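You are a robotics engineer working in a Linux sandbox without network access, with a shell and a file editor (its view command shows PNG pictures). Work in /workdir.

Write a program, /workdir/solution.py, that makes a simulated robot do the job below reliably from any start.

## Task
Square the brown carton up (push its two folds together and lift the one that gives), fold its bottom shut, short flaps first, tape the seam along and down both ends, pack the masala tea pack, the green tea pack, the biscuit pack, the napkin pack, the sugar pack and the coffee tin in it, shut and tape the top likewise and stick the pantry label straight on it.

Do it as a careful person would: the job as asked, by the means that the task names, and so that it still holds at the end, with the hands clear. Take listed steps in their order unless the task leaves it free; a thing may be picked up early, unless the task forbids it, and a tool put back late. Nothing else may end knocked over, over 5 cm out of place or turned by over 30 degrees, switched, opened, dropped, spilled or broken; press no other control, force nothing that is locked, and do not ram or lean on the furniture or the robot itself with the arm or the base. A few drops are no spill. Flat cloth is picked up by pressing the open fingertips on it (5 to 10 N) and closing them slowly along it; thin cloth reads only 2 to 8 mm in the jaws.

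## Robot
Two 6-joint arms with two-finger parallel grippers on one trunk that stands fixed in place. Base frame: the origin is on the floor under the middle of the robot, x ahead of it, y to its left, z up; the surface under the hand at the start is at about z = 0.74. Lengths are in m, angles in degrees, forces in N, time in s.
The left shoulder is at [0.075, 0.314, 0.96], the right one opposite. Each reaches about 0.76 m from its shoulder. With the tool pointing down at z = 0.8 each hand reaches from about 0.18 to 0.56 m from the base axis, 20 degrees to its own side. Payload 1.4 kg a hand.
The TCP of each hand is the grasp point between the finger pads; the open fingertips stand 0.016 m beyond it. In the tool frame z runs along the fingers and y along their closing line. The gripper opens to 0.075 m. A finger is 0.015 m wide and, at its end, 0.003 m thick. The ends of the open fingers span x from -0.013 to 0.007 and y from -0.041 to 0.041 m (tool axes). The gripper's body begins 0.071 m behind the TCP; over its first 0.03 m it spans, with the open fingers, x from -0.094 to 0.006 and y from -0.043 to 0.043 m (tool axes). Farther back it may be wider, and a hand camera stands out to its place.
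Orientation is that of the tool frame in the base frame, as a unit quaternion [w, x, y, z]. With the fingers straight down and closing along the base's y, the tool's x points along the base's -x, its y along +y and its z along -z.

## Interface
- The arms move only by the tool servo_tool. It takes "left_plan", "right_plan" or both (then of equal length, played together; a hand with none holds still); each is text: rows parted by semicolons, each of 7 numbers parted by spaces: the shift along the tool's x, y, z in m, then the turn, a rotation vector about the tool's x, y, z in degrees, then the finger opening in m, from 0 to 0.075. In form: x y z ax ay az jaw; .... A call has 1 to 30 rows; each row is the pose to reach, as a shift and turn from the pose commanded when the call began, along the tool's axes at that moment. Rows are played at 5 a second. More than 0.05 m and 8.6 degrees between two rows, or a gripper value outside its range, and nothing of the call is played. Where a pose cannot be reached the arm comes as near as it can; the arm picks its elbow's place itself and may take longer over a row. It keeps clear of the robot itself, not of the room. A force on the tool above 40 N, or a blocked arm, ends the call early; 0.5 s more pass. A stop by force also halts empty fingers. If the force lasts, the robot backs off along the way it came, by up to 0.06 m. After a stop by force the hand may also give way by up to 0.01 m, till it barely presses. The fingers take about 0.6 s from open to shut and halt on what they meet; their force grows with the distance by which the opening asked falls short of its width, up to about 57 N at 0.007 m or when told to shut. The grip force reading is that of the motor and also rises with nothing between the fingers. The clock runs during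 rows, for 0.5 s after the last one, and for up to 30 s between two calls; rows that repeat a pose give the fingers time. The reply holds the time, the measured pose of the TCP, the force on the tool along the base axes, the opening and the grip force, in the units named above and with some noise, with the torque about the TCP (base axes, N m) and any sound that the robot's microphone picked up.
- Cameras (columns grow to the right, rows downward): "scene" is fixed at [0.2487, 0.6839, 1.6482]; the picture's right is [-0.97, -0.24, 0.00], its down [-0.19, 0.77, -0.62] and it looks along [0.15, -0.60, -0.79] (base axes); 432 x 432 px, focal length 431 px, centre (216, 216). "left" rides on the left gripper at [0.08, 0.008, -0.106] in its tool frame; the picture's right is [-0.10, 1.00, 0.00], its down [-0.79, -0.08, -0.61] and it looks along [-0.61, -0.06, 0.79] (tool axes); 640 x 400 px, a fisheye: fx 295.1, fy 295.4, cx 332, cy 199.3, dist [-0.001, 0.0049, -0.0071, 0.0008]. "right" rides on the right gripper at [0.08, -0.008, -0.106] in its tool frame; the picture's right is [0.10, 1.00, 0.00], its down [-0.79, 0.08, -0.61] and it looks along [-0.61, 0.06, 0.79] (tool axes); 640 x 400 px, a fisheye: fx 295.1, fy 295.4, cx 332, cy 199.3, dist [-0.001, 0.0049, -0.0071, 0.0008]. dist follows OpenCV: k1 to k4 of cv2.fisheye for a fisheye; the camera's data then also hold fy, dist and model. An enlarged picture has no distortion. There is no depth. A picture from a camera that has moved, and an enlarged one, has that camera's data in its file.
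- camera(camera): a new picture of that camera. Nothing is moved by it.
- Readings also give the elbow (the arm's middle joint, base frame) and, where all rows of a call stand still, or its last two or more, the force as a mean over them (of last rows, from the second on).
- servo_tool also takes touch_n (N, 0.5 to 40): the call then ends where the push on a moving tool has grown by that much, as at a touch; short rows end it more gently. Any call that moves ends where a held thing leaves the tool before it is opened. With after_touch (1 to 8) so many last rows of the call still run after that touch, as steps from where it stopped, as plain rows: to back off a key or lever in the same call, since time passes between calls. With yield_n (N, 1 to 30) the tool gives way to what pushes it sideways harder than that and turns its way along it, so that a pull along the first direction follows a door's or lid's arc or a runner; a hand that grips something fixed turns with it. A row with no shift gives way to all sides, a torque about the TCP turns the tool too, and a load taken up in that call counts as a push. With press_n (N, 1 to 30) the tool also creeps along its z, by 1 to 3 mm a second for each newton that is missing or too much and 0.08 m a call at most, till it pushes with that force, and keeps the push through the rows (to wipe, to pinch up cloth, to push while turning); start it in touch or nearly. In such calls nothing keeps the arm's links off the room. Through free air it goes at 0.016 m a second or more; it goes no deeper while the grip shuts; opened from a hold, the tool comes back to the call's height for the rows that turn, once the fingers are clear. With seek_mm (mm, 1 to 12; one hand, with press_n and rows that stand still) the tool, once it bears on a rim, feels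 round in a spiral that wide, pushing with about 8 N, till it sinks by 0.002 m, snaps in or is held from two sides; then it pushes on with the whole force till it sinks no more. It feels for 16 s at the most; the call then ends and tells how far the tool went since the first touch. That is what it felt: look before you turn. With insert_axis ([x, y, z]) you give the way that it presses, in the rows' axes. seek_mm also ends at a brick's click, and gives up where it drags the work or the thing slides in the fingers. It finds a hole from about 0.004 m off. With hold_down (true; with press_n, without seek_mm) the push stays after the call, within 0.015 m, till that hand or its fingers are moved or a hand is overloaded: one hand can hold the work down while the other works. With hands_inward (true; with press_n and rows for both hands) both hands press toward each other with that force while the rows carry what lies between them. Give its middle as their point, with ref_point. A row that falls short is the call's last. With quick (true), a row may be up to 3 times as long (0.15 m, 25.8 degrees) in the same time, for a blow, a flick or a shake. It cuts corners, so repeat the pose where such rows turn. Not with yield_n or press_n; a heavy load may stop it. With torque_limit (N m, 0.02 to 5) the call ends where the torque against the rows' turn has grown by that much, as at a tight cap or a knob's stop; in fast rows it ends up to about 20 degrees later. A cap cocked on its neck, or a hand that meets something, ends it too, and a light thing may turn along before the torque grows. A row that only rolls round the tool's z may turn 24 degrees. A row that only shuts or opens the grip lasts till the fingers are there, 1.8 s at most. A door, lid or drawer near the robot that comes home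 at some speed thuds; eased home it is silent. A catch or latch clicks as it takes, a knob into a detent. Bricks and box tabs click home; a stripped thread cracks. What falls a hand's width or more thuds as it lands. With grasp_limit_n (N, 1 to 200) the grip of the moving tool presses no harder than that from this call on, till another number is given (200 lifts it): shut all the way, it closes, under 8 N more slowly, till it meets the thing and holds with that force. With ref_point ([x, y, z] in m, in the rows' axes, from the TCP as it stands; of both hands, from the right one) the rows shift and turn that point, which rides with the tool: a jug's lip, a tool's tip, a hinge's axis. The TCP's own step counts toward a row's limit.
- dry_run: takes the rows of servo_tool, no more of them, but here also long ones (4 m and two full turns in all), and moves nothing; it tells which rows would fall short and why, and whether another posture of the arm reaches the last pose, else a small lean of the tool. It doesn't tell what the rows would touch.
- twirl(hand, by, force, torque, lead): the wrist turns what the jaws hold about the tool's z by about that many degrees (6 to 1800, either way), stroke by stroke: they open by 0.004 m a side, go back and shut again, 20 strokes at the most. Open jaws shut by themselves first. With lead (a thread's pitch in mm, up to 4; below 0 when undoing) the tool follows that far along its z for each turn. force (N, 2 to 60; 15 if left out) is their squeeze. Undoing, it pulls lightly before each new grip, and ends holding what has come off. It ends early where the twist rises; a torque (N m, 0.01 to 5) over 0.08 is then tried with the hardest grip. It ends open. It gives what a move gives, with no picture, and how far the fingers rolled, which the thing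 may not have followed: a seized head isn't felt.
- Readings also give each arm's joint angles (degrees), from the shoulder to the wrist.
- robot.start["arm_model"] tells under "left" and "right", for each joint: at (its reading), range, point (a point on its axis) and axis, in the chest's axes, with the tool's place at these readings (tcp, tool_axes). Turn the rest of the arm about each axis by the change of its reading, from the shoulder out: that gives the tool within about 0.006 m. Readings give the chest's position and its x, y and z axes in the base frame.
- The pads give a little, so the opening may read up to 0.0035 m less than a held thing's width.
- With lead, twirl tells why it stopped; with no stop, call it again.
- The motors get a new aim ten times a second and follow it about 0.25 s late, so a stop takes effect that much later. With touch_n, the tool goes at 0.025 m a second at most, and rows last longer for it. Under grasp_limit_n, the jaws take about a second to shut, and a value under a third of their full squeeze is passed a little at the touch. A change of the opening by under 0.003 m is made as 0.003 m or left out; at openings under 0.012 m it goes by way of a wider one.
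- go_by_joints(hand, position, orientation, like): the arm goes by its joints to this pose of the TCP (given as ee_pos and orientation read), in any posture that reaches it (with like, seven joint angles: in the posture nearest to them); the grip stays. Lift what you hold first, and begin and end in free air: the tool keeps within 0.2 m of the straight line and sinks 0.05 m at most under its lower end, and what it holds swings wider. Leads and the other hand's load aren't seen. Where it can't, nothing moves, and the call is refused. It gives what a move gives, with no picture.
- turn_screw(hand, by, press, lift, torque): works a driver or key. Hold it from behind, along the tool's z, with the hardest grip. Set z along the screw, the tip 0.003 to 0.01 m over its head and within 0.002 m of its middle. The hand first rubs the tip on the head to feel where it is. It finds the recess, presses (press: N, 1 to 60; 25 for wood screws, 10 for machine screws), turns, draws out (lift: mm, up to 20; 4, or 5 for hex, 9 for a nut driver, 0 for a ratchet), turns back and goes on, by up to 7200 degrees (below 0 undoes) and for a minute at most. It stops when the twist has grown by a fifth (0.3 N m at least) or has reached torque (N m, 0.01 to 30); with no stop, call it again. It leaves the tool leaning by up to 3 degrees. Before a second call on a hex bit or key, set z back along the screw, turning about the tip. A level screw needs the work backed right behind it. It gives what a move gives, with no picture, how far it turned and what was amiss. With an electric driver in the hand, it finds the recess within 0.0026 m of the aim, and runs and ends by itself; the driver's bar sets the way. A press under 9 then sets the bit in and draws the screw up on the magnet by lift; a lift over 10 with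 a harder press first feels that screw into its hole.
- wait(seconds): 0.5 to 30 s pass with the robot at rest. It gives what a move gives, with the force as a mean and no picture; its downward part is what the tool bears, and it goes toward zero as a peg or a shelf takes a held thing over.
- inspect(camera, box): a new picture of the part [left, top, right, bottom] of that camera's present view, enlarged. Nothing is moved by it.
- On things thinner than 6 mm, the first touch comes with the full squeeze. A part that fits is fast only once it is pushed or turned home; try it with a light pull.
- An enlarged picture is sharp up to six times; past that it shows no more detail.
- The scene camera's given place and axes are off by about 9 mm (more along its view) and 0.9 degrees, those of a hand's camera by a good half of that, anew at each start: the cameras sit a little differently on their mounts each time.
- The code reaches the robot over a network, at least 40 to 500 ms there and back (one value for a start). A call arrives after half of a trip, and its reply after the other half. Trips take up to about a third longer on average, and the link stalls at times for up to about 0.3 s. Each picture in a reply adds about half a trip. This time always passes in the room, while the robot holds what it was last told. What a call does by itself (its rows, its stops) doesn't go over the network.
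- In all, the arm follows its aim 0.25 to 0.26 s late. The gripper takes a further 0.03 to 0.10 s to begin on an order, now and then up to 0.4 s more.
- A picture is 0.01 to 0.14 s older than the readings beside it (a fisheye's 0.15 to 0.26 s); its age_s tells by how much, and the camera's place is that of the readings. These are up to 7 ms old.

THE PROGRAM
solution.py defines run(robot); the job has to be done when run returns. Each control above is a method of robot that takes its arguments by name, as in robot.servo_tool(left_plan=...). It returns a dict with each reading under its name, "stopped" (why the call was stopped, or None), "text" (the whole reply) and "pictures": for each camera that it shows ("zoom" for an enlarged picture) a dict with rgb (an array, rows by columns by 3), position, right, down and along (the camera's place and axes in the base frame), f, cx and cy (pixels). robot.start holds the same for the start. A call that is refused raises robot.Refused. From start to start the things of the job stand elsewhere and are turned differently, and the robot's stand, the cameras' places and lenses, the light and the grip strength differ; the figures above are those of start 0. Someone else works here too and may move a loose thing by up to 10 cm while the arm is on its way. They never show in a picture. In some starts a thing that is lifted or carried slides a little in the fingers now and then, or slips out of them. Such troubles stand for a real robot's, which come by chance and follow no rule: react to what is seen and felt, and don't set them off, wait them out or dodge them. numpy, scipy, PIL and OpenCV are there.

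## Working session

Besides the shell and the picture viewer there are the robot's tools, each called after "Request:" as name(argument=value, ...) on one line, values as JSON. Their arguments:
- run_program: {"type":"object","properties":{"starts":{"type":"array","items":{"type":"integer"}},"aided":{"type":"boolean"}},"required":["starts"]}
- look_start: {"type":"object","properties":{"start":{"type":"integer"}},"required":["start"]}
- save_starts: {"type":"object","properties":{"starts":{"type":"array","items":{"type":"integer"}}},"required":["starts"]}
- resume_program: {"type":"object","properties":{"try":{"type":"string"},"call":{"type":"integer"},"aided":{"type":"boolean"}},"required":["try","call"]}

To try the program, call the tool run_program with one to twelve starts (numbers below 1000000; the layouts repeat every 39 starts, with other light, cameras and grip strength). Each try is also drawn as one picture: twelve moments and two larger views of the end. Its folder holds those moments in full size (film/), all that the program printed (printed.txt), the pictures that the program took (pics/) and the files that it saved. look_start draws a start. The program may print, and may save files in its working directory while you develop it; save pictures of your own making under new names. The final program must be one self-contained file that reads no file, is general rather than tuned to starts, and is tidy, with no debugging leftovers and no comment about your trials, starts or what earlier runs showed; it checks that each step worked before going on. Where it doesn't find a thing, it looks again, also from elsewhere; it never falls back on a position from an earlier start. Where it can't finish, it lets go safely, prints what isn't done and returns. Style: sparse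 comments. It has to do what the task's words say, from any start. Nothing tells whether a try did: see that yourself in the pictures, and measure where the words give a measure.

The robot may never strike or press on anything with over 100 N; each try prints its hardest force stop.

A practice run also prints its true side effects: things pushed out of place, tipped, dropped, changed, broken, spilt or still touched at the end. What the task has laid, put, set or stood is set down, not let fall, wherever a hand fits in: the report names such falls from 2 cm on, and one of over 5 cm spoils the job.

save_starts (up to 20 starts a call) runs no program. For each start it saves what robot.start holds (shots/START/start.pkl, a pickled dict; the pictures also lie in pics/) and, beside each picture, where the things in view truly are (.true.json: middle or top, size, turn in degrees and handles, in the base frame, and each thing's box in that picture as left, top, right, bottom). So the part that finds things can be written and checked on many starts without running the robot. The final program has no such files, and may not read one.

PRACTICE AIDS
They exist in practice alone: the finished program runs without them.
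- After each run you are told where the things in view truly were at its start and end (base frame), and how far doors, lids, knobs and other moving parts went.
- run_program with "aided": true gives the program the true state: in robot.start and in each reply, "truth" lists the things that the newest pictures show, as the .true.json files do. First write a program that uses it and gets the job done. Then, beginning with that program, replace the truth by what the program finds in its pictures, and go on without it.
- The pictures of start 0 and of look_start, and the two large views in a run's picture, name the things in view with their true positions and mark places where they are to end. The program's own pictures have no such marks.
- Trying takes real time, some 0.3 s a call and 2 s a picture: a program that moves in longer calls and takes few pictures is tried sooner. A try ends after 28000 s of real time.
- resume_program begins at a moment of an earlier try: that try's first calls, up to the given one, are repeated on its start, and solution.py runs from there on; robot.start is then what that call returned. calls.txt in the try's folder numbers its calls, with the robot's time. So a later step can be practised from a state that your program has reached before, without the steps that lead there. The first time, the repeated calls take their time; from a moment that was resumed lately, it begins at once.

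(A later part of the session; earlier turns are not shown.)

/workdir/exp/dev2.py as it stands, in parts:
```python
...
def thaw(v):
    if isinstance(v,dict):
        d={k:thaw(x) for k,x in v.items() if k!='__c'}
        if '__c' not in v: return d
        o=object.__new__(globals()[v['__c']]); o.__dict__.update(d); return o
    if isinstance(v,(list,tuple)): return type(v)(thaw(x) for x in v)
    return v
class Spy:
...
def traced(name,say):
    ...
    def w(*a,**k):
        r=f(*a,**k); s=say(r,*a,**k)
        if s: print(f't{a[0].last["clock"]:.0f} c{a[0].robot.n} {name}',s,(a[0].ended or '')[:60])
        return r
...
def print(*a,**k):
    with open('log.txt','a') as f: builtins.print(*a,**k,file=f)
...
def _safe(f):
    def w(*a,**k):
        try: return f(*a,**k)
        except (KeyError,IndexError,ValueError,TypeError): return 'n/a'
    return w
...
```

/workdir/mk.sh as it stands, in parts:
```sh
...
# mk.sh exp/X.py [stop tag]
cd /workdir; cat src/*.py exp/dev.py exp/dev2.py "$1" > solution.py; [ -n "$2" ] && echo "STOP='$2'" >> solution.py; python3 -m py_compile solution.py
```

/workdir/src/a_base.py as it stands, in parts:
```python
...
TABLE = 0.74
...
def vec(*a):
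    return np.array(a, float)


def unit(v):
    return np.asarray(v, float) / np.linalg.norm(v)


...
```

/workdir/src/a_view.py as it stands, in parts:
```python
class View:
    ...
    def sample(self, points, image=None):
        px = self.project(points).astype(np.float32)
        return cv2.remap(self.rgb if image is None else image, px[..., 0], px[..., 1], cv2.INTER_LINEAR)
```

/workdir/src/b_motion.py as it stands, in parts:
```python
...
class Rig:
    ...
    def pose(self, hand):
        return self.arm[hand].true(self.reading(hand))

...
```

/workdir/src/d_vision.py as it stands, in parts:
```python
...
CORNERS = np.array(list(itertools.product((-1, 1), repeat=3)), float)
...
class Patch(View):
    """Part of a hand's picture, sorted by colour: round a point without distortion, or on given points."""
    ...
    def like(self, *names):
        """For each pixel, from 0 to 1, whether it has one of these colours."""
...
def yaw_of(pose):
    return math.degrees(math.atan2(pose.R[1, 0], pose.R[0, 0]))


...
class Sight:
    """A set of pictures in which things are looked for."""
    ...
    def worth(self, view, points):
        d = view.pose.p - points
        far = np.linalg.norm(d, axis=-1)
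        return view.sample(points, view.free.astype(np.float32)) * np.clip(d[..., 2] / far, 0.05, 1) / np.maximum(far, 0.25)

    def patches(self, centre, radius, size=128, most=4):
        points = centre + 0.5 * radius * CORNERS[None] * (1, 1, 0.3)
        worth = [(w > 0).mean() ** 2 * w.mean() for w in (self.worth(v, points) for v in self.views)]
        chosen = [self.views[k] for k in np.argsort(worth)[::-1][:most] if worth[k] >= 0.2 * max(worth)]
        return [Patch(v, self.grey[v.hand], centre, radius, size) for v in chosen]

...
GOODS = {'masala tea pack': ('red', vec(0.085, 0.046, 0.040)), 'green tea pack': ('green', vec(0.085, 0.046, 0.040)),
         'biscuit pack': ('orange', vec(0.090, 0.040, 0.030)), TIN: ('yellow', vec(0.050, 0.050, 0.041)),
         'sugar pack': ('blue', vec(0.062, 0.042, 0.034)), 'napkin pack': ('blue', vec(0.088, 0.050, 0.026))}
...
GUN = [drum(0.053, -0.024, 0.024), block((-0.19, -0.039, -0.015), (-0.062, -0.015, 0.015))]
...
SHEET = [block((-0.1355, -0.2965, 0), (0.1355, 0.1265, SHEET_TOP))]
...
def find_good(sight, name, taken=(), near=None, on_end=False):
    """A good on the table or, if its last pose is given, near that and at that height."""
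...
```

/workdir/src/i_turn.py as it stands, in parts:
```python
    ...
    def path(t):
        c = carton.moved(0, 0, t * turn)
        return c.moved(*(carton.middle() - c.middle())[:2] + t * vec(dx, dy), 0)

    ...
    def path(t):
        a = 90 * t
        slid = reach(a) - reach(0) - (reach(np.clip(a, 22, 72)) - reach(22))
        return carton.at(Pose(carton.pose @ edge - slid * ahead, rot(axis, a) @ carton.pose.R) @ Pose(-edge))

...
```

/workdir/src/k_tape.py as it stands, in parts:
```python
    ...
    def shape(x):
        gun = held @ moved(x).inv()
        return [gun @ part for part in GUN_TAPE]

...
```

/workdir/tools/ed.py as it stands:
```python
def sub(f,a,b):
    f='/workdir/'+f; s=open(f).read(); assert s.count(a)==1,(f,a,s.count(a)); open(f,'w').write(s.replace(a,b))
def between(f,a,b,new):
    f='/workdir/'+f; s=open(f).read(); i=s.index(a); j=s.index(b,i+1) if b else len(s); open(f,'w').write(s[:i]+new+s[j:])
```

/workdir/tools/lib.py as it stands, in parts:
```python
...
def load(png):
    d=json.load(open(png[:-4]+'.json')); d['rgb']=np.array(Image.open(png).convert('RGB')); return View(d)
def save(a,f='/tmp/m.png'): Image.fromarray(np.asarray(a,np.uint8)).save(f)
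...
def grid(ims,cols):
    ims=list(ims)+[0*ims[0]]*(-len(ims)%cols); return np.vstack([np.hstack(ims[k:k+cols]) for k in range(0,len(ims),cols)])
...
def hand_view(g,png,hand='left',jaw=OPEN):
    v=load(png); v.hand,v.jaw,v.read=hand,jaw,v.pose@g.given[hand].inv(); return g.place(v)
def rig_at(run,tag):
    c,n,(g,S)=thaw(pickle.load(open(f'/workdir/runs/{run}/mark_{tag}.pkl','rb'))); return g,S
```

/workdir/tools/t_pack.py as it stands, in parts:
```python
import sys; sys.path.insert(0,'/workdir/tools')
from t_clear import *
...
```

```bash
cd /workdir; python3 - <<'E'
import sys; sys.path.insert(0,'/workdir/tools')
from ed import *
sub('exp/dev2.py',"r=f(*a,**k); s=say(r,*a,**k)","r=f(*a,**k); s=_safe(say)(r,*a,**k)")
E
echo == 126; sed -n '/half2 call/,$p' runs/109_start126/log.txt | cut -c1-210 | head -30; echo == 131; sed -n '/\[half call/,$p' runs/109_start131/log.txt | cut -c1-210 | head -24; echo == 132;  sed -n '/\[flaps call/,$p' runs/109_start132/log.txt | cut -c1-210 | head; head -1 runs/109_start132/log.txt
```

```text
== 126
[half2 call 890 t=2068 real 1438]
t2083 c898 grasp_gun True w 0.0218 gun [0.447, -0.515, 0.769] 28 err [-22, -12] -1.1 
STOP c901 ['tape_end', 'tape_once', 'travel'] stopped in row 19 (right hand): the held thing left the tool; the commanded pose is now the measured one [[-31, -25, 138, -1, 49, 9]]
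  shown  F [0, -1, 0] thud stopped in row 19 (right hand): the held thing left the tool; the commanded pose is now th
watch [  22. -370.    0.] 0.0
watch [  22. -370.    0.] 0.0
t2128 c918 see_carton q0.93 at [0.361, -0.03, 0.792] yaw 4.0 err [-13, -6, 1] -0.3 skew 0.0/-0.7 [88, 90, 85, 87] bb=90 bt=90 ft=90 lt=90 rt=90 
t2155 c930 grasp_gun False w 0.0729 gun [0.41, -0.255, 0.769] 93 err [17, 17] -24.0 
t2178 c941 grasp_gun False w 0.0729 gun [0.411, -0.255, 0.769] 92 err [17, 16] -24.6 
t2200 c952 grasp_gun False w 0.0729 gun [0.411, -0.255, 0.769] 93 err [17, 16] -24.2 
t2223 c963 grasp_gun False w 0.0729 gun [0.411, -0.255, 0.769] 93 err [18, 17] -24.4 
t2246 c974 grasp_gun False w 0.0729 gun [0.411, -0.255, 0.769] 93 err [18, 16] -24.4 
Trying again to tape the top from the other end: the tape gun could not be taken.
t2254 c978 see_carton q0.90 at [0.361, -0.029, 0.792] yaw 3.2 err [-13, -6, 1] -1.1 skew 0.0/-0.7 [88, 90, 85, 87] bb=90 bt=90 ft=90 lb=90 lt=90 rt=90 
t2282 c990 grasp_gun False w 0.0729 gun [0.409, -0.255, 0.769] 94 err [15, 16] -23.2 
t2305 c1001 grasp_gun False w 0.0729 gun [0.41, -0.255, 0.769] 93 err [17, 16] -24.5 
t2327 c1012 grasp_gun False w 0.0729 gun [0.409, -0.255, 0.769] 93 err [15, 16] -23.6 
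t2350 c1023 grasp_gun False w 0.0729 gun [0.409, -0.255, 0.769] 93 err [15, 16] -24.1 
t2373 c1034 grasp_gun False w 0.0729 gun [0.412, -0.254, 0.769] 92 err [18, 17] -25.1 
Trying again to tape the top from the other end: the tape gun could not be taken.
t2381 c1038 see_carton q0.90 at [0.361, -0.029, 0.792] yaw 3.2 err [-13, -6, 1] -1.1 skew 0.0/-0.7 [88, 90, 85, 87] bb=90 bt=90 ft=90 lt=90 rt=90 
t2409 c1050 grasp_gun False w 0.0729 gun [0.41, -0.256, 0.769] 93 err [16, 15] -24.3 
t2432 c1061 grasp_gun False w 0.0729 gun [0.411, -0.255, 0.769] 92 err [17, 17] -24.9 
t2454 c1072 grasp_gun False w 0.0729 gun [0.411, -0.255, 0.769] 92 err [17, 16] -24.9 
t2477 c1083 grasp_gun False w 0.0729 gun [0.409, -0.256, 0.769] 94 err [15, 16] -23.2 
t2499 c1094 grasp_gun False w 0.0729 gun [0.412, -0.255, 0.769] 92 err [18, 16] -25.3 
[('tape_end', 'if not tape_once(rig, scene):'), ('tape_once', 'take_gun(rig, scene)'), ('take_gun', "raise Failed('the tape gun could not be taken')")] Failed('the tape gun could not be taken')
== 131
[half call 443 t=1007 real 655]
t1022 c452 grasp_gun True w 0.0219 gun [0.508, -0.554, 0.769] 35 err [-6, 2] 0.5 
  shown a21 tcp[-83, -28, -3] true[-4, -223, 24] C[369, -30, 927] F [2, -2, -3]  
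watch [ 17. -85.   3.] 0.94
grip [-0.0826, -0.0299, -0.0103] x[0.94, 0.06, 0.33] z[0.33, 0.01, -0.94] 0.85 true [-0.0829, -0.0279, -0.0027] x[0.93, 0.01, 0.36] z[0.36, 0.0, -0.93]
STOP c463 ['tape_once', 'lay_strip', 'travel'] stopped in row 10 (right hand): the held thing left the tool; the commanded pose is now the measured one [[-27, -27, 145, -12, 51, 17]]
watch [  29. -183.    8.] -0.02
watch [  35. -171.    6.] -0.02
t1091 c482 see_carton q0.87 at [0.361, -0.026, 0.876] yaw 3.9 err [-9, 4, 0] 0.0 skew 0.0/-0.1 [90, 90, 87, 87] bb=90 fb=90 lb=91 rb=90 
t1119 c494 grasp_gun False w 0.075 gun [0.433, -0.396, 0.769] 79 err [28, 11] -23.3 
t1144 c505 grasp_gun False w 0.075 gun [0.433, -0.393, 0.769] 80 err [28, 14] -22.4 
t1167 c516 grasp_gun False w 0.075 gun [0.433, -0.393, 0.769] 79 err [28, 14] -22.7 
t1191 c527 grasp_gun False w 0.075 gun [0.433, -0.393, 0.769] 80 err [28, 14] -22.3 
t1215 c538 grasp_gun False w 0.075 gun [0.434, -0.398, 0.769] 78 err [29, 9] -23.7 
Trying again to tape the bottom from the other end: the tape gun could not be taken.
t1222 c542 see_carton q0.87 at [0.361, -0.028, 0.876] yaw 4.1 err [-10, 2, 0] 0.2 skew 0.0/-0.1 [90, 90, 87, 87] bb=90 fb=90 lb=91 rb=90 
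t1251 c555 grasp_gun False w 0.075 gun [0.434, -0.394, 0.769] 79 err [29, 13] -23.2 
t1275 c566 grasp_gun False w 0.075 gun [0.433, -0.396, 0.769] 80 err [28, 10] -22.3 
t1299 c577 grasp_gun False w 0.075 gun [0.432, -0.396, 0.769] 80 err [27, 11] -22.1 
t1323 c589 grasp_gun False w 0.075 gun [0.433, -0.397, 0.769] 79 err [28, 10] -22.9 
t1347 c600 grasp_gun False w 0.075 gun [0.434, -0.396, 0.769] 79 err [29, 11] -23.3 
Trying again to tape the bottom from the other end: the tape gun could not be taken.
t1354 c604 see_carton q0.87 at [0.361, -0.028, 0.876] yaw 4.4 err [-9, 2, 0] 0.5 skew 0.0/-0.1 [90, 90, 87, 87] bb=90 fb=90 lb=91 rb=90 
t1382 c616 grasp_gun False w 0.075 gun [0.43, -0.395, 0.769] 80 err [25, 12] -22.2 
== 132
[flaps call 303 t=710 real 430]
t731 c312 see_carton q0.95 at [0.358, -0.032, 0.876] yaw 8.2 err [4, 2, 0] 0.6 skew 0.0/0.3 [56, 56, 87, 87] bb=53 fb=53 lb=90 rb=90 
t744 c318 grasp_gun True w 0.0217 gun [0.448, -0.372, 0.769] 10 err [11, 4] 0.3 
t766 c330 grasp_gun True w 0.022 gun [0.46, -0.365, 0.769] 45 err [19, 15] 1.7 
STOP c332 ['tape_end', 'tape_once', 'travel'] stopped in row 21 (right hand): the held thing left the tool; the commanded pose is now the measured one [[-34, 6, 113, 26, 53, 54]]
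  shown a178 tcp[25, 98, -220] true[84, -313, -207] C[356, -34, 927] F [-2, 0, -2] thud stopped in row 21 (right hand): the held thing left the tool; the commanded pose is now th
watch [  41. -191.    8.] -0.03
watch [  41. -191.    8.] -0.03
t806 c349 see_carton q0.94 at [0.358, -0.028, 0.876] yaw 8.4 err [5, 7, 0] 0.7 skew 0.0/0.3 [58, 56, 87, 87] bb=53 fb=53 lb=90 rb=90 
Trying again to tape the bottom from one end: the tape gun is out of reach.
label [5, 7] 0.3 | gun [11, 4] 0.7 | sheet [6, 1] 1.3 | mas [-1, 5] 1.4 | gre [0, 1] 1.2 | bis [3, 5] 0.4 | cof [-3, 4] 0.0 | sug [-3, 5] 1.5 | nap [-5, 1] 1.0
```

```bash
cd /workdir && echo == 121; head -24 runs/109_start121/log.txt | cut -c1-170; echo == 141; sed -n '/upright call/,$p' runs/109_start141/log.txt | grep -v "^  " | cut -c1-200 | tail -32
```

```text
== 121
label [-7, -3] 0.3 | gun [1, -3] -0.8 | sheet [1, -11] 0.5 | mas [1, -5] -0.0 | gre [1, -4] 0.9 | bis [-1, -6] 0.1 | cof [1, -4] 0.0 | sug [-2, -6] 0.3 | nap [-2, -3] -0.
[stock call 109 t=168 real 122]
label [-7, -3] 0.3 | gun [1, -3] -0.8 | sheet [1, -11] 0.5 | mas [1, -5] -0.0 | gre [1, -4] 0.9 | bis [-1, -6] 0.1 | cof [1, -4] 0.0 | sug [-2, -6] 0.3 | nap [-2, -3] -0.
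t193 c125 undisturbed True 
t202 c129 see_sheet [0.418, -0.111] 22 err [-2, -12] 1.3 
t231 c149 see_sheet [0.362, -0.066] 4 err [-7, -9] 0.5 
look_for napkin pack 0.899202 0.63658774
t266 c169 see_good nap False err [-2, -5] -0.9 
t266 c169 pick nap left (0, 0.0, 0) False w 0.0748 inhand [217, -163, 303] believed None 
look_for napkin pack 0.89414185 0.64146495
t302 c188 see_good nap False err [0, -7] 1.2 
t302 c188 pick nap left (0, 0.0, 0) False w 0.0748 inhand [216, -163, 305] believed None 
look_for napkin pack 0.9001633 0.6357688
t338 c207 see_good nap False err [-2, -4] -0.6 
t338 c207 pick nap left (0, 0.0, 0) False w 0.0748 inhand [218, -163, 302] believed None 
look_for napkin pack 0.8884268 0.645643
t373 c226 see_good nap False err [-1, -6] -0.1 
t373 c226 pick nap left (0, 0.0, 0) False w 0.0748 inhand [216, -165, 303] believed None 
look_for napkin pack 0.8918049 0.64221346
t408 c245 see_good nap False err [-2, -5] -0.1 
t408 c245 pick nap left (0, 0.0, 0) False w 0.0748 inhand [214, -163, 304] believed None 
look_for napkin pack 0.879887 0.64780664
t444 c264 see_good nap False err [-1, -4] -0.1 
t444 c264 pick nap left (0, 0.0, 0) False w 0.0748 inhand [218, -160, 302] believed None 
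== 141
[upright call 539 t=1256 real 863]
t1287 c548 see_carton q0.89 at [0.334, 0.005, 0.792] yaw 0.2 err [10, 3, 1] -0.2 skew 0.0/-2.1 [0, 0, 0, 0] rb=90 
t1298 c551 see_good mas True err [5, 5] -1.4 
t1308 c556 pick mas left (30, -0.021, 0) True w 0.0454 inhand [-26, -5, 22] believed [-26, 0, 21] 
t1326 c566 stow mas True mas in[32, -82] h-1 yaw2 tilt0 
t1352 c579 see_carton q0.88 at [0.336, 0.002, 0.792] yaw 1.4 err [9, 2, 1] -0.2 skew 0.0/-2.1 [0, 0, 0, 0] rb=90 
t1361 c582 see_good gre True err [7, 1] -1.1 
t1371 c586 pick gre left (30, -0.021, 0) True w 0.0454 inhand [-18, -7, 24] believed [-22, 0, 26] 
t1391 c596 stow gre True mas in[62, -84] h-1 yaw-0 tilt0 | gre in[-19, -81] h-1 yaw1 tilt0 
t1415 c609 see_carton q0.89 at [0.334, 0.002, 0.792] yaw 2.1 err [8, 3, 1] 0.4 skew 0.0/-2.1 [0, 0, 0, 0] rb=90 
t1443 c619 see_carton q0.89 at [0.331, 0.006, 0.792] yaw -4.7 err [9, 4, 1] -0.6 skew 0.0/-2.1 [0, 0, 0, 0] rb=90 
t1454 c622 see_good bis False err [198, -131] -22.8 
t1454 c622 pick bis left (10, 0.0, -12) False w 0.0748 inhand [205, 91, 785] believed None 
t1482 c631 see_carton q0.91 at [0.349, -0.105, 0.792] yaw 3.3 err [7, 4, 1] -0.5 skew 0.0/-2.1 [0, 0, 0, 0] fb=90 
t1489 c634 see_good bis False err [204, -255] -31.7 
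t1489 c634 pick bis left (20, 0.0, 0) False w 0.0749 inhand [461, -107, 694] believed None 
Trying again to pack the goods: the biscuit pack is out of reach.
t1514 c639 see_carton q0.91 at [0.348, -0.107, 0.792] yaw 3.7 err [7, 3, 1] -0.1 skew 0.0/-2.1 [0, 0, 0, 0] lb=90 
t1545 c649 see_carton q0.89 at [0.332, 0.005, 0.792] yaw -5.0 err [10, 3, 1] -0.5 skew 0.0/-2.1 [0, 0, 0, 0] rb=90 
t1556 c652 see_good bis False err [296, -263] -50.8 
t1556 c652 pick bis left (10, 0.0, 12) False w 0.0749 inhand [419, -252, 715] believed None 
t1595 c662 see_carton q0.90 at [0.354, -0.105, 0.792] yaw 3.5 err [8, 5, 1] -0.4 skew 0.0/-2.1 [0, 0, 0, 0] fb=90 
Trying again to pack the goods: the biscuit pack is out of reach.
t1633 c668 see_carton q0.90 at [0.354, -0.109, 0.792] yaw 3.2 err [8, 0, 0] -0.7 skew 0.0/-2.1 [0, 0, 0, 0] fb=90 lb=90 
t1665 c678 see_carton q0.89 at [0.333, 0.004, 0.792] yaw -4.3 err [9, 4, 1] -0.3 skew 0.0/-2.1 [0, 0, 0, 0] rb=90 
t1702 c688 see_carton q0.91 at [0.348, -0.106, 0.792] yaw 2.7 err [8, 4, 1] -0.6 skew 0.0/-2.1 [0, 0, 0, 0] fb=90 
[('pack', 'pack_good(rig, scene, name)'), ('pack_good', 'restage(rig, scene, name)'), ('restage', "raise Failed(f'the {name} is out of reach')")] Failed('the biscuit pack is out of reach')
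```

```bash
cd /workdir && for a in "126 898 902" "131 452 464" "132 330 333"; do set -- $a; awk -v a=$2 -v b=$3 '$1>=a&&$1<=b' runs/109_start$1/trace.txt | cut -c1-80; echo; done; ls runs/109_start126/pics | awk -F_ '$1>900' | grep png | head -12 | tr '\n' ' '; echo;  ls runs/109_start131/pics | awk -F_ '$1>460' | grep png| head -14 | tr '\n' ' '; echo; ls runs/109_start132/pics | awk -F_ '$1>330' | grep png| head -12 | tr '\n' ' '; cat tools/pics.py
```

```text
898 t2083 take_gun>grasp_gun r[384,-575,760]F[-1,1,3]w22 M [0.374, -0.025, 0.791
899 t2085 tape_once>take_gun r[386,-577,814]F[0,0,-6]w22 M [0.374, -0.025, 0.791
900 t2090 tape_once>travel r[412,-465,947]F[1,-1,-3]w22 M [0.374, -0.025, 0.791]
901 t2095 tape_once>travel r[393,-365,1044]F[0,-1,0]w0 M [0.375, -0.023, 0.792] 

452 t1022 take_gun>grasp_gun r[456,-625,760]F[0,0,2]w22 M [0.369, -0.03, 0.875] 
453 t1025 tape_once>take_gun r[456,-625,816]F[1,-2,-6]w22 M [0.369, -0.03, 0.875
454 t1030 tape_once>travel r[465,-494,1019]F[5,-5,-2]w22 M [0.369, -0.03, 0.875]
455 t1034 tape_once>travel r[391,-361,1106]F[2,-2,-3]w22 M [0.369, -0.03, 0.875]
457 t1038 see_grip>travel l[317,-144,1070]F[2,-2,1]w75 M [0.369, -0.03, 0.876] r
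460 t1042 hold_flaps>travel l[359,53,1027]F[2,0,0]w75 M [0.369, -0.03, 0.875] rv
461 t1043 hold_flaps>settle l[356,56,1027]F[1,0,0]w75 M [0.369, -0.03, 0.875] rv
462 t1048 tape_once>hold_flaps l[353,63,943]F[-1,2,11]w47 M [0.37, -0.03, 0.875]
463 t1052 lay_strip>travel r[399,-343,1038]F[-1,-1,0]w0 M [0.37, -0.03, 0.875] r

330 t766 take_gun>grasp_gun r[421,-441,763]F[-1,-1,5]w22 M [0.354, -0.034, 0.876
331 t768 tape_once>take_gun r[423,-442,822]F[0,1,-6]w22 M [0.354, -0.034, 0.876]
332 t774 tape_once>travel r[444,-401,989]F[-2,0,-2]w0 M [0.354, -0.034, 0.876] r

1001_right.png 1003_right.png 1005_right.png 1007_right.png 1009_right.png 1012_right.png 1014_right.png 1016_right.png 1018_right.png 1020_right.png 1023_right.png 1026_right.png 
464_left.png 465_right.png 474_left.png 475_right.png 483_left.png 484_right.png 493_left.png 494_right.png 497_right.png 508_right.png 510_left.png 511_right.png 516_right.png 521_right.png 
333_left.png 334_right.png 348_left.png 349_right.png 358_left.png 359_right.png 362_right.png 369_right.png 371_right.png 382_right.png 383_right.png 388_right.png # pics.py run first last cols w : montage of a run's pictures
exec(open('/workdir/tools/lib.py').read())
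d=sorted(glob.glob(f'/workdir/runs/{sys.argv[1]}*'))[-1]; pat=sys.argv[2]; n=int(sys.argv[3]); cols=int(sys.argv[4]); w=int(sys.argv[5])
import re
fs=[f for f in sorted(glob.glob(d+'/pics/*.png'),key=lambda f:int(os.path.basename(f).split('_')[0])) if re.search(pat,f)][-n:]
ims=[]
for f in fs:
    im=Image.open(f).convert('RGB'); im.thumbnail((w,w*3//4)); a=np.zeros((w*3//4,w,3),np.uint8); a[:im.size[1],:im.size[0]]=im; ims.append(a)
print([os.path.basename(f) for f in fs]); save(grid(ims,cols))
```

```bash
cd /workdir && python3 - <<'E'
import sys; sys.path.insert(0,'/workdir/tools')
from lib import *
ims=[]
for r,ns in (('126',(916,918,920,922,936,938)),('131',(477,479,481,483,497,508)),('132',(342,344,346,348,359,362))):
    fs=sorted(glob.glob(f'runs/109_start{r}/pics/*_right.png'),key=lambda f:int(os.path.basename(f).split('_')[0]))
    print(r,[os.path.basename(f)[:-10] for f in fs][-75 if r!='132' else -12:][:24])
E
ls runs/109_start126/film; grep -n "thud\|left the tool" runs/109_start1{26,31,32}/calls.txt | cut -c1-200
```

```text
126 ['992', '994', '996', '998', '1001', '1003', '1005', '1007', '1009', '1012', '1014', '1016', '1018', '1020', '1023', '1026', '1028', '1030', '1032', '1035', '1037', '1039', '1041', '1045']
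131 ['544', '546', '548', '550', '553', '555', '557', '559', '561', '564', '566', '568', '570', '573', '576', '578', '580', '582', '584', '587', '589', '591', '593', '597']
132 ['362', '369', '371', '382', '383', '388', '390', '392', '394', '398', '405', '411']
00_0s.png
01_57s.png
02_114s.png
03_217s.png
04_341s.png
05_573s.png
06_851s.png
07_1053s.png
08_1300s.png
09_1688s.png
10_2105s.png
11_2500s.png
```

View /workdir/runs/109_start126/pics/1001_right.png

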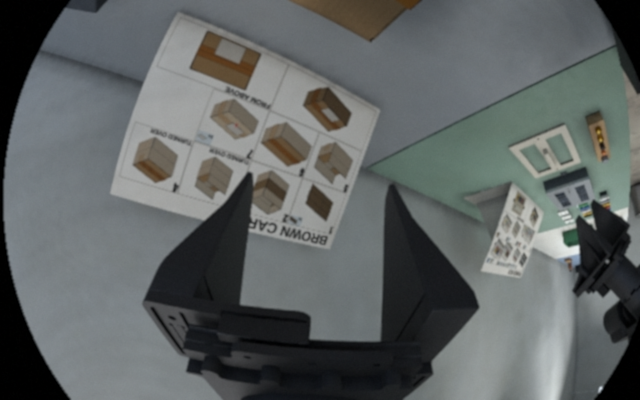

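```bash
cd /workdir && python3 - <<'E'
import sys; sys.path.insert(0,'/workdir/tools')
from lib import *
ims=[]
for r,lo,c in (('126',1000,(.419,-.3,.789)),('131',540,(.422,-.441,.789)),('132',384,(.44,-.36,.78))):
    fs=[f for f in sorted(glob.glob(f'runs/109_start{r}/pics/*_right.png'),key=lambda f:int(os.path.basename(f).split('_')[0])) if int(os.path.basename(f).split('_')[0])>lo][:7]
    row=[]
    for f in fs:
        v=load(f); v.free=np.ones(v.rgb.shape[:2],bool); d=unit(vec(*c)-v.pose.p)@v.pose.R[:,2]
        row.append((-d,f,Patch(v,np.array([100,100,100.]),vec(*c),.17,240).rgb))
    row=sorted(row,key=lambda a:a[0])[:4]; print([a[1][-14:] for a in row]); ims+=[a[2] for a in row]
save(grid(ims,4))
E
```

```text
['1014_right.png', '1003_right.png', '1009_right.png', '1005_right.png']
['/550_right.png', '/555_right.png', '/544_right.png', '/546_right.png']
['/390_right.png', '/392_right.png', '/394_right.png', '/398_right.png']
```

View /tmp/m.png

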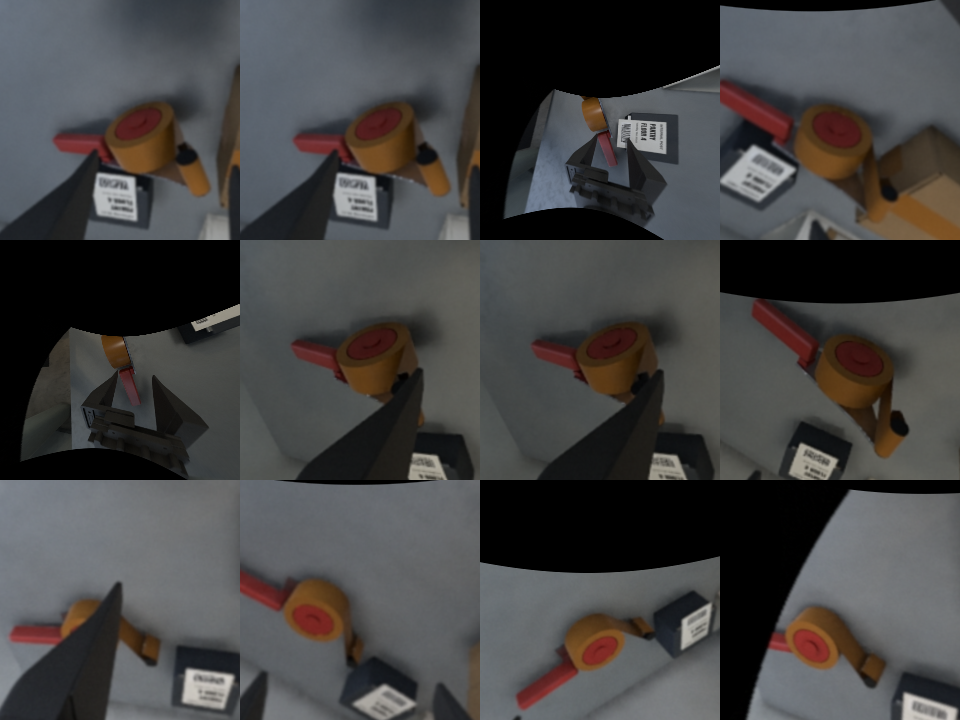

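```bash
cd /workdir && python3 - <<'E'
import sys; sys.path.insert(0,'/workdir/tools')
from lib import *
for r,lo in (('126',901),('131',463),('132',332)):
    for f in sorted(glob.glob(f'runs/109_start{r}/carton_*.pkl')):
        if int(f[-8:-4])>lo:
            T=pickle.load(open(f,'rb'))[-1]
            if 'red tape gun' in T: print(r,f[-8:-4],{k:v for k,v in T['red tape gun'].items() if k not in('box','name')}); break
    g,S=rig_at(f'109_start{r}','stock'); print('   home',S.gun.p,yaw_of(S.gun),'label',S.label.p,yaw_of(S.label), {k:v for k,v in pickle.load(open(f'runs/109_start{r}/stock.pkl','rb'))[-1]['red tape gun'].items() if k not in('box','name')})
E
grep -l "left the tool" runs/*/log.txt | while read f; do grep -H "tape_once', \|tape_end', \|lay_strip'" $f | grep "left the tool" | cut -c6-120; done; grep -h "^watch" runs/10[69]*/log.txt | tr -d '[].' | awk '$NF>60{print $2,$3}' | sort -n | awk '{k=int($1/6)*6" "int($2/8)*8; c[k]++} END{for(k in c) print k,c[k]}' | sort -n
```

```text
   home [ 0.436 -0.505  0.769] 26.559273481482563 label [ 0.516 -0.317  0.815] 3.8059233021990004 {'centre': [0.432, -0.522, 0.769], 'size': [0.307, 0.125, 0.058], 'yaw': 26.0, 'tilt': 0, 'foot_top_z': [0.74, 0.798], 'handles': [[0.355, -0.578, 0.769]]}
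   home [ 0.506 -0.545  0.769] -3.3060966990850944 label [ 0.642 -0.341  0.815] 14.662314069217356 {'centre': [0.475, -0.553, 0.769], 'size': [0.307, 0.125, 0.058], 'yaw': -3.0, 'tilt': 0, 'foot_top_z': [0.74, 0.798], 'handles': [[0.38, -0.565, 0.769]]}
   home [ 0.448 -0.371  0.769] 10.732843589594891 label [ 0.638 -0.188  0.815] 0.2819222782712796 {'centre': [0.402, -0.391, 0.769], 'size': [0.307, 0.125, 0.058], 'yaw': 10.0, 'tilt': 0, 'foot_top_z': [0.74, 0.798], 'handles': [[0.313, -0.424, 0.769]]}
095_start7/log.txt:STOP c746 ['drive', 'tape_end', 'take_gun'] stopped in row 6 (right hand): the held thing left t
104_start41/log.txt:STOP c970 ['tape_once', 'put_gun', 'travel'] stopped in row 24 (right hand): the held thing lef
109_start126/log.txt:STOP c901 ['tape_end', 'tape_once', 'travel'] stopped in row 19 (right hand): the held thing l
109_start130/log.txt:STOP c453 ['tape_once', 'put_gun', 'travel'] stopped in row 24 (right hand): the held thing le
109_start131/log.txt:STOP c463 ['tape_once', 'lay_strip', 'travel'] stopped in row 10 (right hand): the held thing 
109_start132/log.txt:STOP c332 ['tape_end', 'tape_once', 'travel'] stopped in row 21 (right hand): the held thing l
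109_start140/log.txt:STOP c922 ['tape_end', 'tape_once', 'travel'] stopped in row 6 (right hand): the held thing le
109_start140/log.txt:STOP c950 ['tape_end', 'tape_once', 'take_gun'] stopped in row 7 (right hand): the held thing 
12 -72 1
12 -80 14
12 -88 7
18 -64 5
18 -72 51
18 -80 61
18 -88 12
24 -80 7
```

```bash
cd /workdir; grep "bis\|^label" runs/109_start141/log.txt | head -8 | cut -c1-200; python3 - <<'E'
import sys; sys.path.insert(0,'/workdir/tools')
from lib import *
for f in sorted(glob.glob('runs/109_start141/carton_*.pkl')):
    T=pickle.load(open(f,'rb'))[-1]
    if 'biscuit pack' in T: print(f[-8:-4],T['biscuit pack']['centre'],T['biscuit pack']['yaw'],end='; ')
g,S=rig_at('109_start121','stock'); print(S.low,S.high)
fs=sorted(glob.glob('runs/109_start121/pics/*_left.png'),key=lambda f:int(os.path.basename(f).split('_')[0])); fs=[f for f in fs if 150<int(os.path.basename(f).split('_')[0])<175]; print(fs)
v=min((hand_view(g,f) for f in fs),key=lambda v:np.linalg.norm(v.pose.p-S.goods['napkin pack'].p)); s=Sight(g,[v]); print(find_good(s,'napkin pack',(),S.goods['napkin pack']))
p=s.patches(S.goods['napkin pack'].p,.08,200)[0]; e=np.maximum(p.like('blue'),p.white-p.cream)-p.table-p.cream-p.like('card')
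save(np.hstack([cv2.resize(v.rgb,(320,200)),p.rgb,np.dstack([(e*p.free+1)*127]*3),np.dstack([p.white*255,p.cream*255,p.like('blue')*255])])); print(g.grey, p.light[100,60:140:8],p.tint[100,60:140:8].T)
E
```

```text
label [3, 0] 1.2 | gun [9, 3] -1.1 | sheet [9, -3] 0.7 | mas [4, -1] -0.4 | gre [5, 0] -1.0 | bis [7, -1] 1.4 | cof [7, 1] -0.0 | sug [76, -66] 2.2 | nap [3, -1] -1.2
label [3, 0] 1.2 | gun [9, 3] -1.1 | sheet [9, -3] 0.7 | mas [4, -1] -0.4 | gre [5, 0] -1.0 | bis [7, -1] 1.4 | cof [7, 1] -0.0 | sug [8, 1] -1.3 | nap [3, -1] -1.2
t278 c158 see_good bis True err [6, 1] -1.4 
t294 c168 see_good bis True err [4, 2] 0.3 
t294 c168 drag bis right err [8, 4] 0.4 
t298 c170 see_good bis True err [8, 2] -0.4 
t307 c175 pick bis right (-10, 0.0, 0) True w 0.0385 inhand [-6, -5, 9] believed [-2, 0, 9] 
t324 c182 put bis True [0.32, 0.0, 0.766] err [7, -2] 0.0 
0240 [0.146, 0.251, 0.015] -37.0; 0252 [0.146, 0.251, 0.015] -37.0; 0266 [0.146, 0.251, 0.015] -37.0; 0280 [0.146, 0.251, 0.015] -37.0; 0293 [0.146, 0.251, 0.015] -37.0; 0308 [0.146, 0.251, 0.015] -37.0; 0321 [0.146, 0.251, 0.015] -37.0; 0334 [0.146, 0.251, 0.015] -37.0; 0397 [0.146, 0.251, 0.015] -37.0; 0410 [0.146, 0.251, 0.015] -37.0; 0420 [0.146, 0.251, 0.015] -37.0; 0430 [0.146, 0.251, 0.015] -37.0; 0440 [0.146, 0.251, 0.015] -37.0; 0449 [0.146, 0.251, 0.015] -37.0; 0505 [0.146, 0.251, 0.015] -37.0; 0517 [0.146, 0.251, 0.015] -37.0; 0526 [0.146, 0.251, 0.015] -37.0; 0538 [0.146, 0.251, 0.015] -37.0; 0548 [0.146, 0.251, 0.015] -37.0; 0579 [0.146, 0.251, 0.015] -37.0; 0609 [0.146, 0.251, 0.015] -37.0; 0619 [0.146, 0.251, 0.015] -37.0; 0631 [0.146, 0.251, 0.015] -37.0; 0639 [0.146, 0.251, 0.015] -37.0; 0649 [0.146, 0.251, 0.015] -37.0; 0662 [0.146, 0.251, 0.015] -37.0; 0668 [0.146, 0.251, 0.015] -37.0; 0678 [0.146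, 0.251, 0.015] -37.0; 0688 [0.146, 0.251, 0.015] -37.0; [ 0.249 -0.597] [0.854 0.385]
['runs/109_start121/pics/153_left.png']
([0.5947, 0.0904, 0.753] x[0.34, 0.94, 0.0] z[0.0, 0.0, 1.0], np.float32(0.57273096))
{'left': array([162., 158., 157.]), 'right': array([128., 124., 125.])} [-3.308 -3.308 -3.308 -3.308 -3.308 -3.308 -3.308 -3.308 -3.308 -3.308] [[-0.024 -0.024 -0.024 -0.024 -0.024 -0.024 -0.024 -0.024 -0.024 -0.024]
 [ 0.006  0.006  0.006  0.006  0.006  0.006  0.006  0.006  0.006  0.006]]
```

View /tmp/m.png

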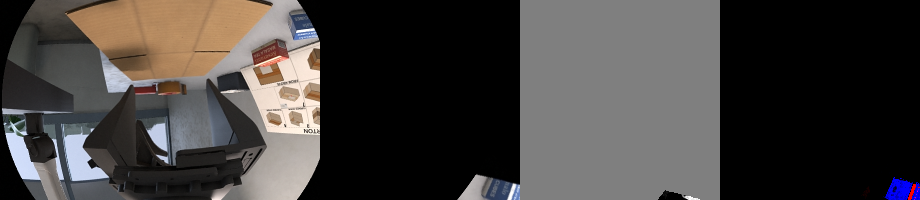

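```bash
cd /workdir && sed -n '/put bis True/,/room call/p' runs/109_start141/log.txt | cut -c1-200;  python3 - <<'E'
import sys; sys.path.insert(0,'/workdir/tools')
from lib import *
g,S=rig_at('109_start121','stock')
fs=sorted(glob.glob('runs/109_start121/pics/*_left.png'))[-40:]
v=min((hand_view(g,f) for f in fs),key=lambda v:np.linalg.norm(v.pose.p-S.goods['napkin pack'].p)); s=Sight(g,[v]); print(find_good(s,'napkin pack',(),S.goods['napkin pack']))
p=s.patches(S.goods['napkin pack'].p,.08,200)[0]; e=np.maximum(p.like('blue'),p.white-p.cream)-p.table-p.cream-p.like('card')
save(np.hstack([cv2.resize(v.rgb,(320,200)),p.rgb,np.dstack([(e*p.free+1)*127]*3),np.dstack([p.white*255,p.cream*255,p.like('blue')*255])])); print(g.grey, p.light[100,40:160:10],p.tint[100,40:160:10].T)
E
```

```text
t324 c182 put bis True [0.32, 0.0, 0.766] err [7, -2] 0.0 
t337 c185 see_good bis True err [6, 3] -2.3 
t347 c190 pick bis left (0, 0.0, 0) True w 0.0385 inhand [-7, -7, 9] believed [-3, 0, 8] 
t357 c195 put bis True [0.24, 0.23, 0.755] err [94, -21] -23.0 
label [3, 0] 1.2 | gun [9, 3] -1.1 | sheet [4, -4] 1.2 | mas [4, 1] -3.0 | gre [5, 0] -1.0 | bis [94, -21] -23.0 | cof [7, 1] -0.0 | sug [8, 1] -1.3 | nap [3, -1] -1.2
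t389 c212 undisturbed True 
[room call 213 t=392 real 240]
([0.4011, 0.1204, 0.753] x[0.12, 0.99, 0.0] z[0.0, 0.0, 1.0], np.float32(0.5295463))
{'left': array([162., 158., 157.]), 'right': array([128., 124., 125.])} [ 0.399  0.224  0.634  0.697  0.701  0.73   0.668 -0.257  0.508  0.348  0.426 -0.225] [[ 0.014  0.002  0.019 -0.032 -0.032 -0.001  0.025 -0.277 -0.029 -0.018  0.033 -0.217]
 [ 0.001  0.006  0.006  0.026  0.03  -0.002 -0.007  0.283  0.04   0.04  -0.016  0.291]]
```

View /tmp/m.png

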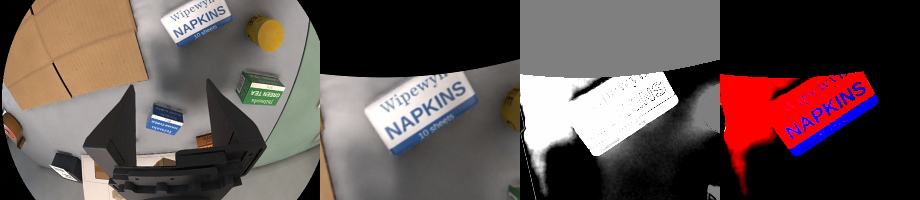

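```bash
cd /workdir && cat > /tmp/t.py <<'E'
import sys; sys.path.insert(0,'/workdir/tools')
from lib import *
ims=[]
pts=np.stack(np.meshgrid(np.arange(.44,.06,-.004),np.arange(.6,-.7,-.004),[TABLE],indexing='ij'),-1)[:,:,0]
for run in '109_start141 109_start121 109_start126 109_start130 109_start132 109_start120 109_start140 109_start131 106_start97 106_start105 106_start110 106_start115'.split():
    g,views,touches,T=thaw(pickle.load(open(f'runs/{run}/stock.pkl','rb'))); g2,S=rig_at(run,'stock'); s=S.sight
    W=[s.worth(v,pts)**2 for v in s.views]; im=(sum(v.sample(pts)*w[...,None]*(120/s.grey[v.hand]) for v,w in zip(s.views,W))/(sum(W)[...,None]+1e-3)).clip(0,255).astype(np.uint8)
    for x in (.2,.3): im[int((.44-x)/.004),::6]=(255,0,0)
    im[int((.44-S.low[0])/.004),::3]=(0,255,0); ims.append(im); im[-2:]=255
    print(run[4:],'low',S.low[0].round(3),'placard',S.fixed[0][0].p[0].round(3),'goods',min((P@(CORNERS*GOODS[n][1]/2))[:,0].min() for n,P in S.goods.items()).round(3),'sheet',(S.sheet@SHEET[0])[:,0].min().round(3),S.sheet.p[0].round(3),'gun',(S.gun@GUN[1])[:,0].min().round(3),'label',S.label.p[0].round(3))
save(grid(ims,3))
E
python3 /tmp/t.py
```

```text
start141 low 0.19 placard 0.841 goods 0.345 sheet 0.184 0.352 gun 0.38 label 0.666
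start121 low 0.249 placard 0.862 goods 0.356 sheet 0.249 0.421 gun 0.394 label 0.792
start126 low 0.19 placard 0.725 goods 0.222 sheet 0.108 0.251 gun 0.273 label 0.516
start130 low 0.301 placard 0.871 goods 0.334 sheet 0.301 0.451 gun 0.373 label 0.762
start132 low 0.211 placard 0.788 goods 0.241 sheet 0.211 0.367 gun 0.264 label 0.638
start120 low 0.19 placard 0.782 goods 0.228 sheet 0.183 0.328 gun 0.303 label 0.687
start140 low 0.294 placard 0.887 goods 0.294 sheet 0.345 0.482 gun 0.349 label 0.721
start131 low 0.194 placard 0.781 goods 0.194 sheet 0.287 0.423 gun 0.314 label 0.642
start97 low 0.19 placard 0.72 goods 0.155 sheet 0.222 0.36 gun 0.149 label 0.694
start105 low 0.219 placard 0.79 goods 0.219 sheet 0.324 0.482 gun 0.347 label 0.734
start110 low 0.245 placard 0.826 goods 0.252 sheet 0.245 0.418 gun 0.29 label 0.675
start115 low 0.19 placard 0.84 goods 0.268 sheet 0.184 0.343 gun 0.3 label 0.751
```

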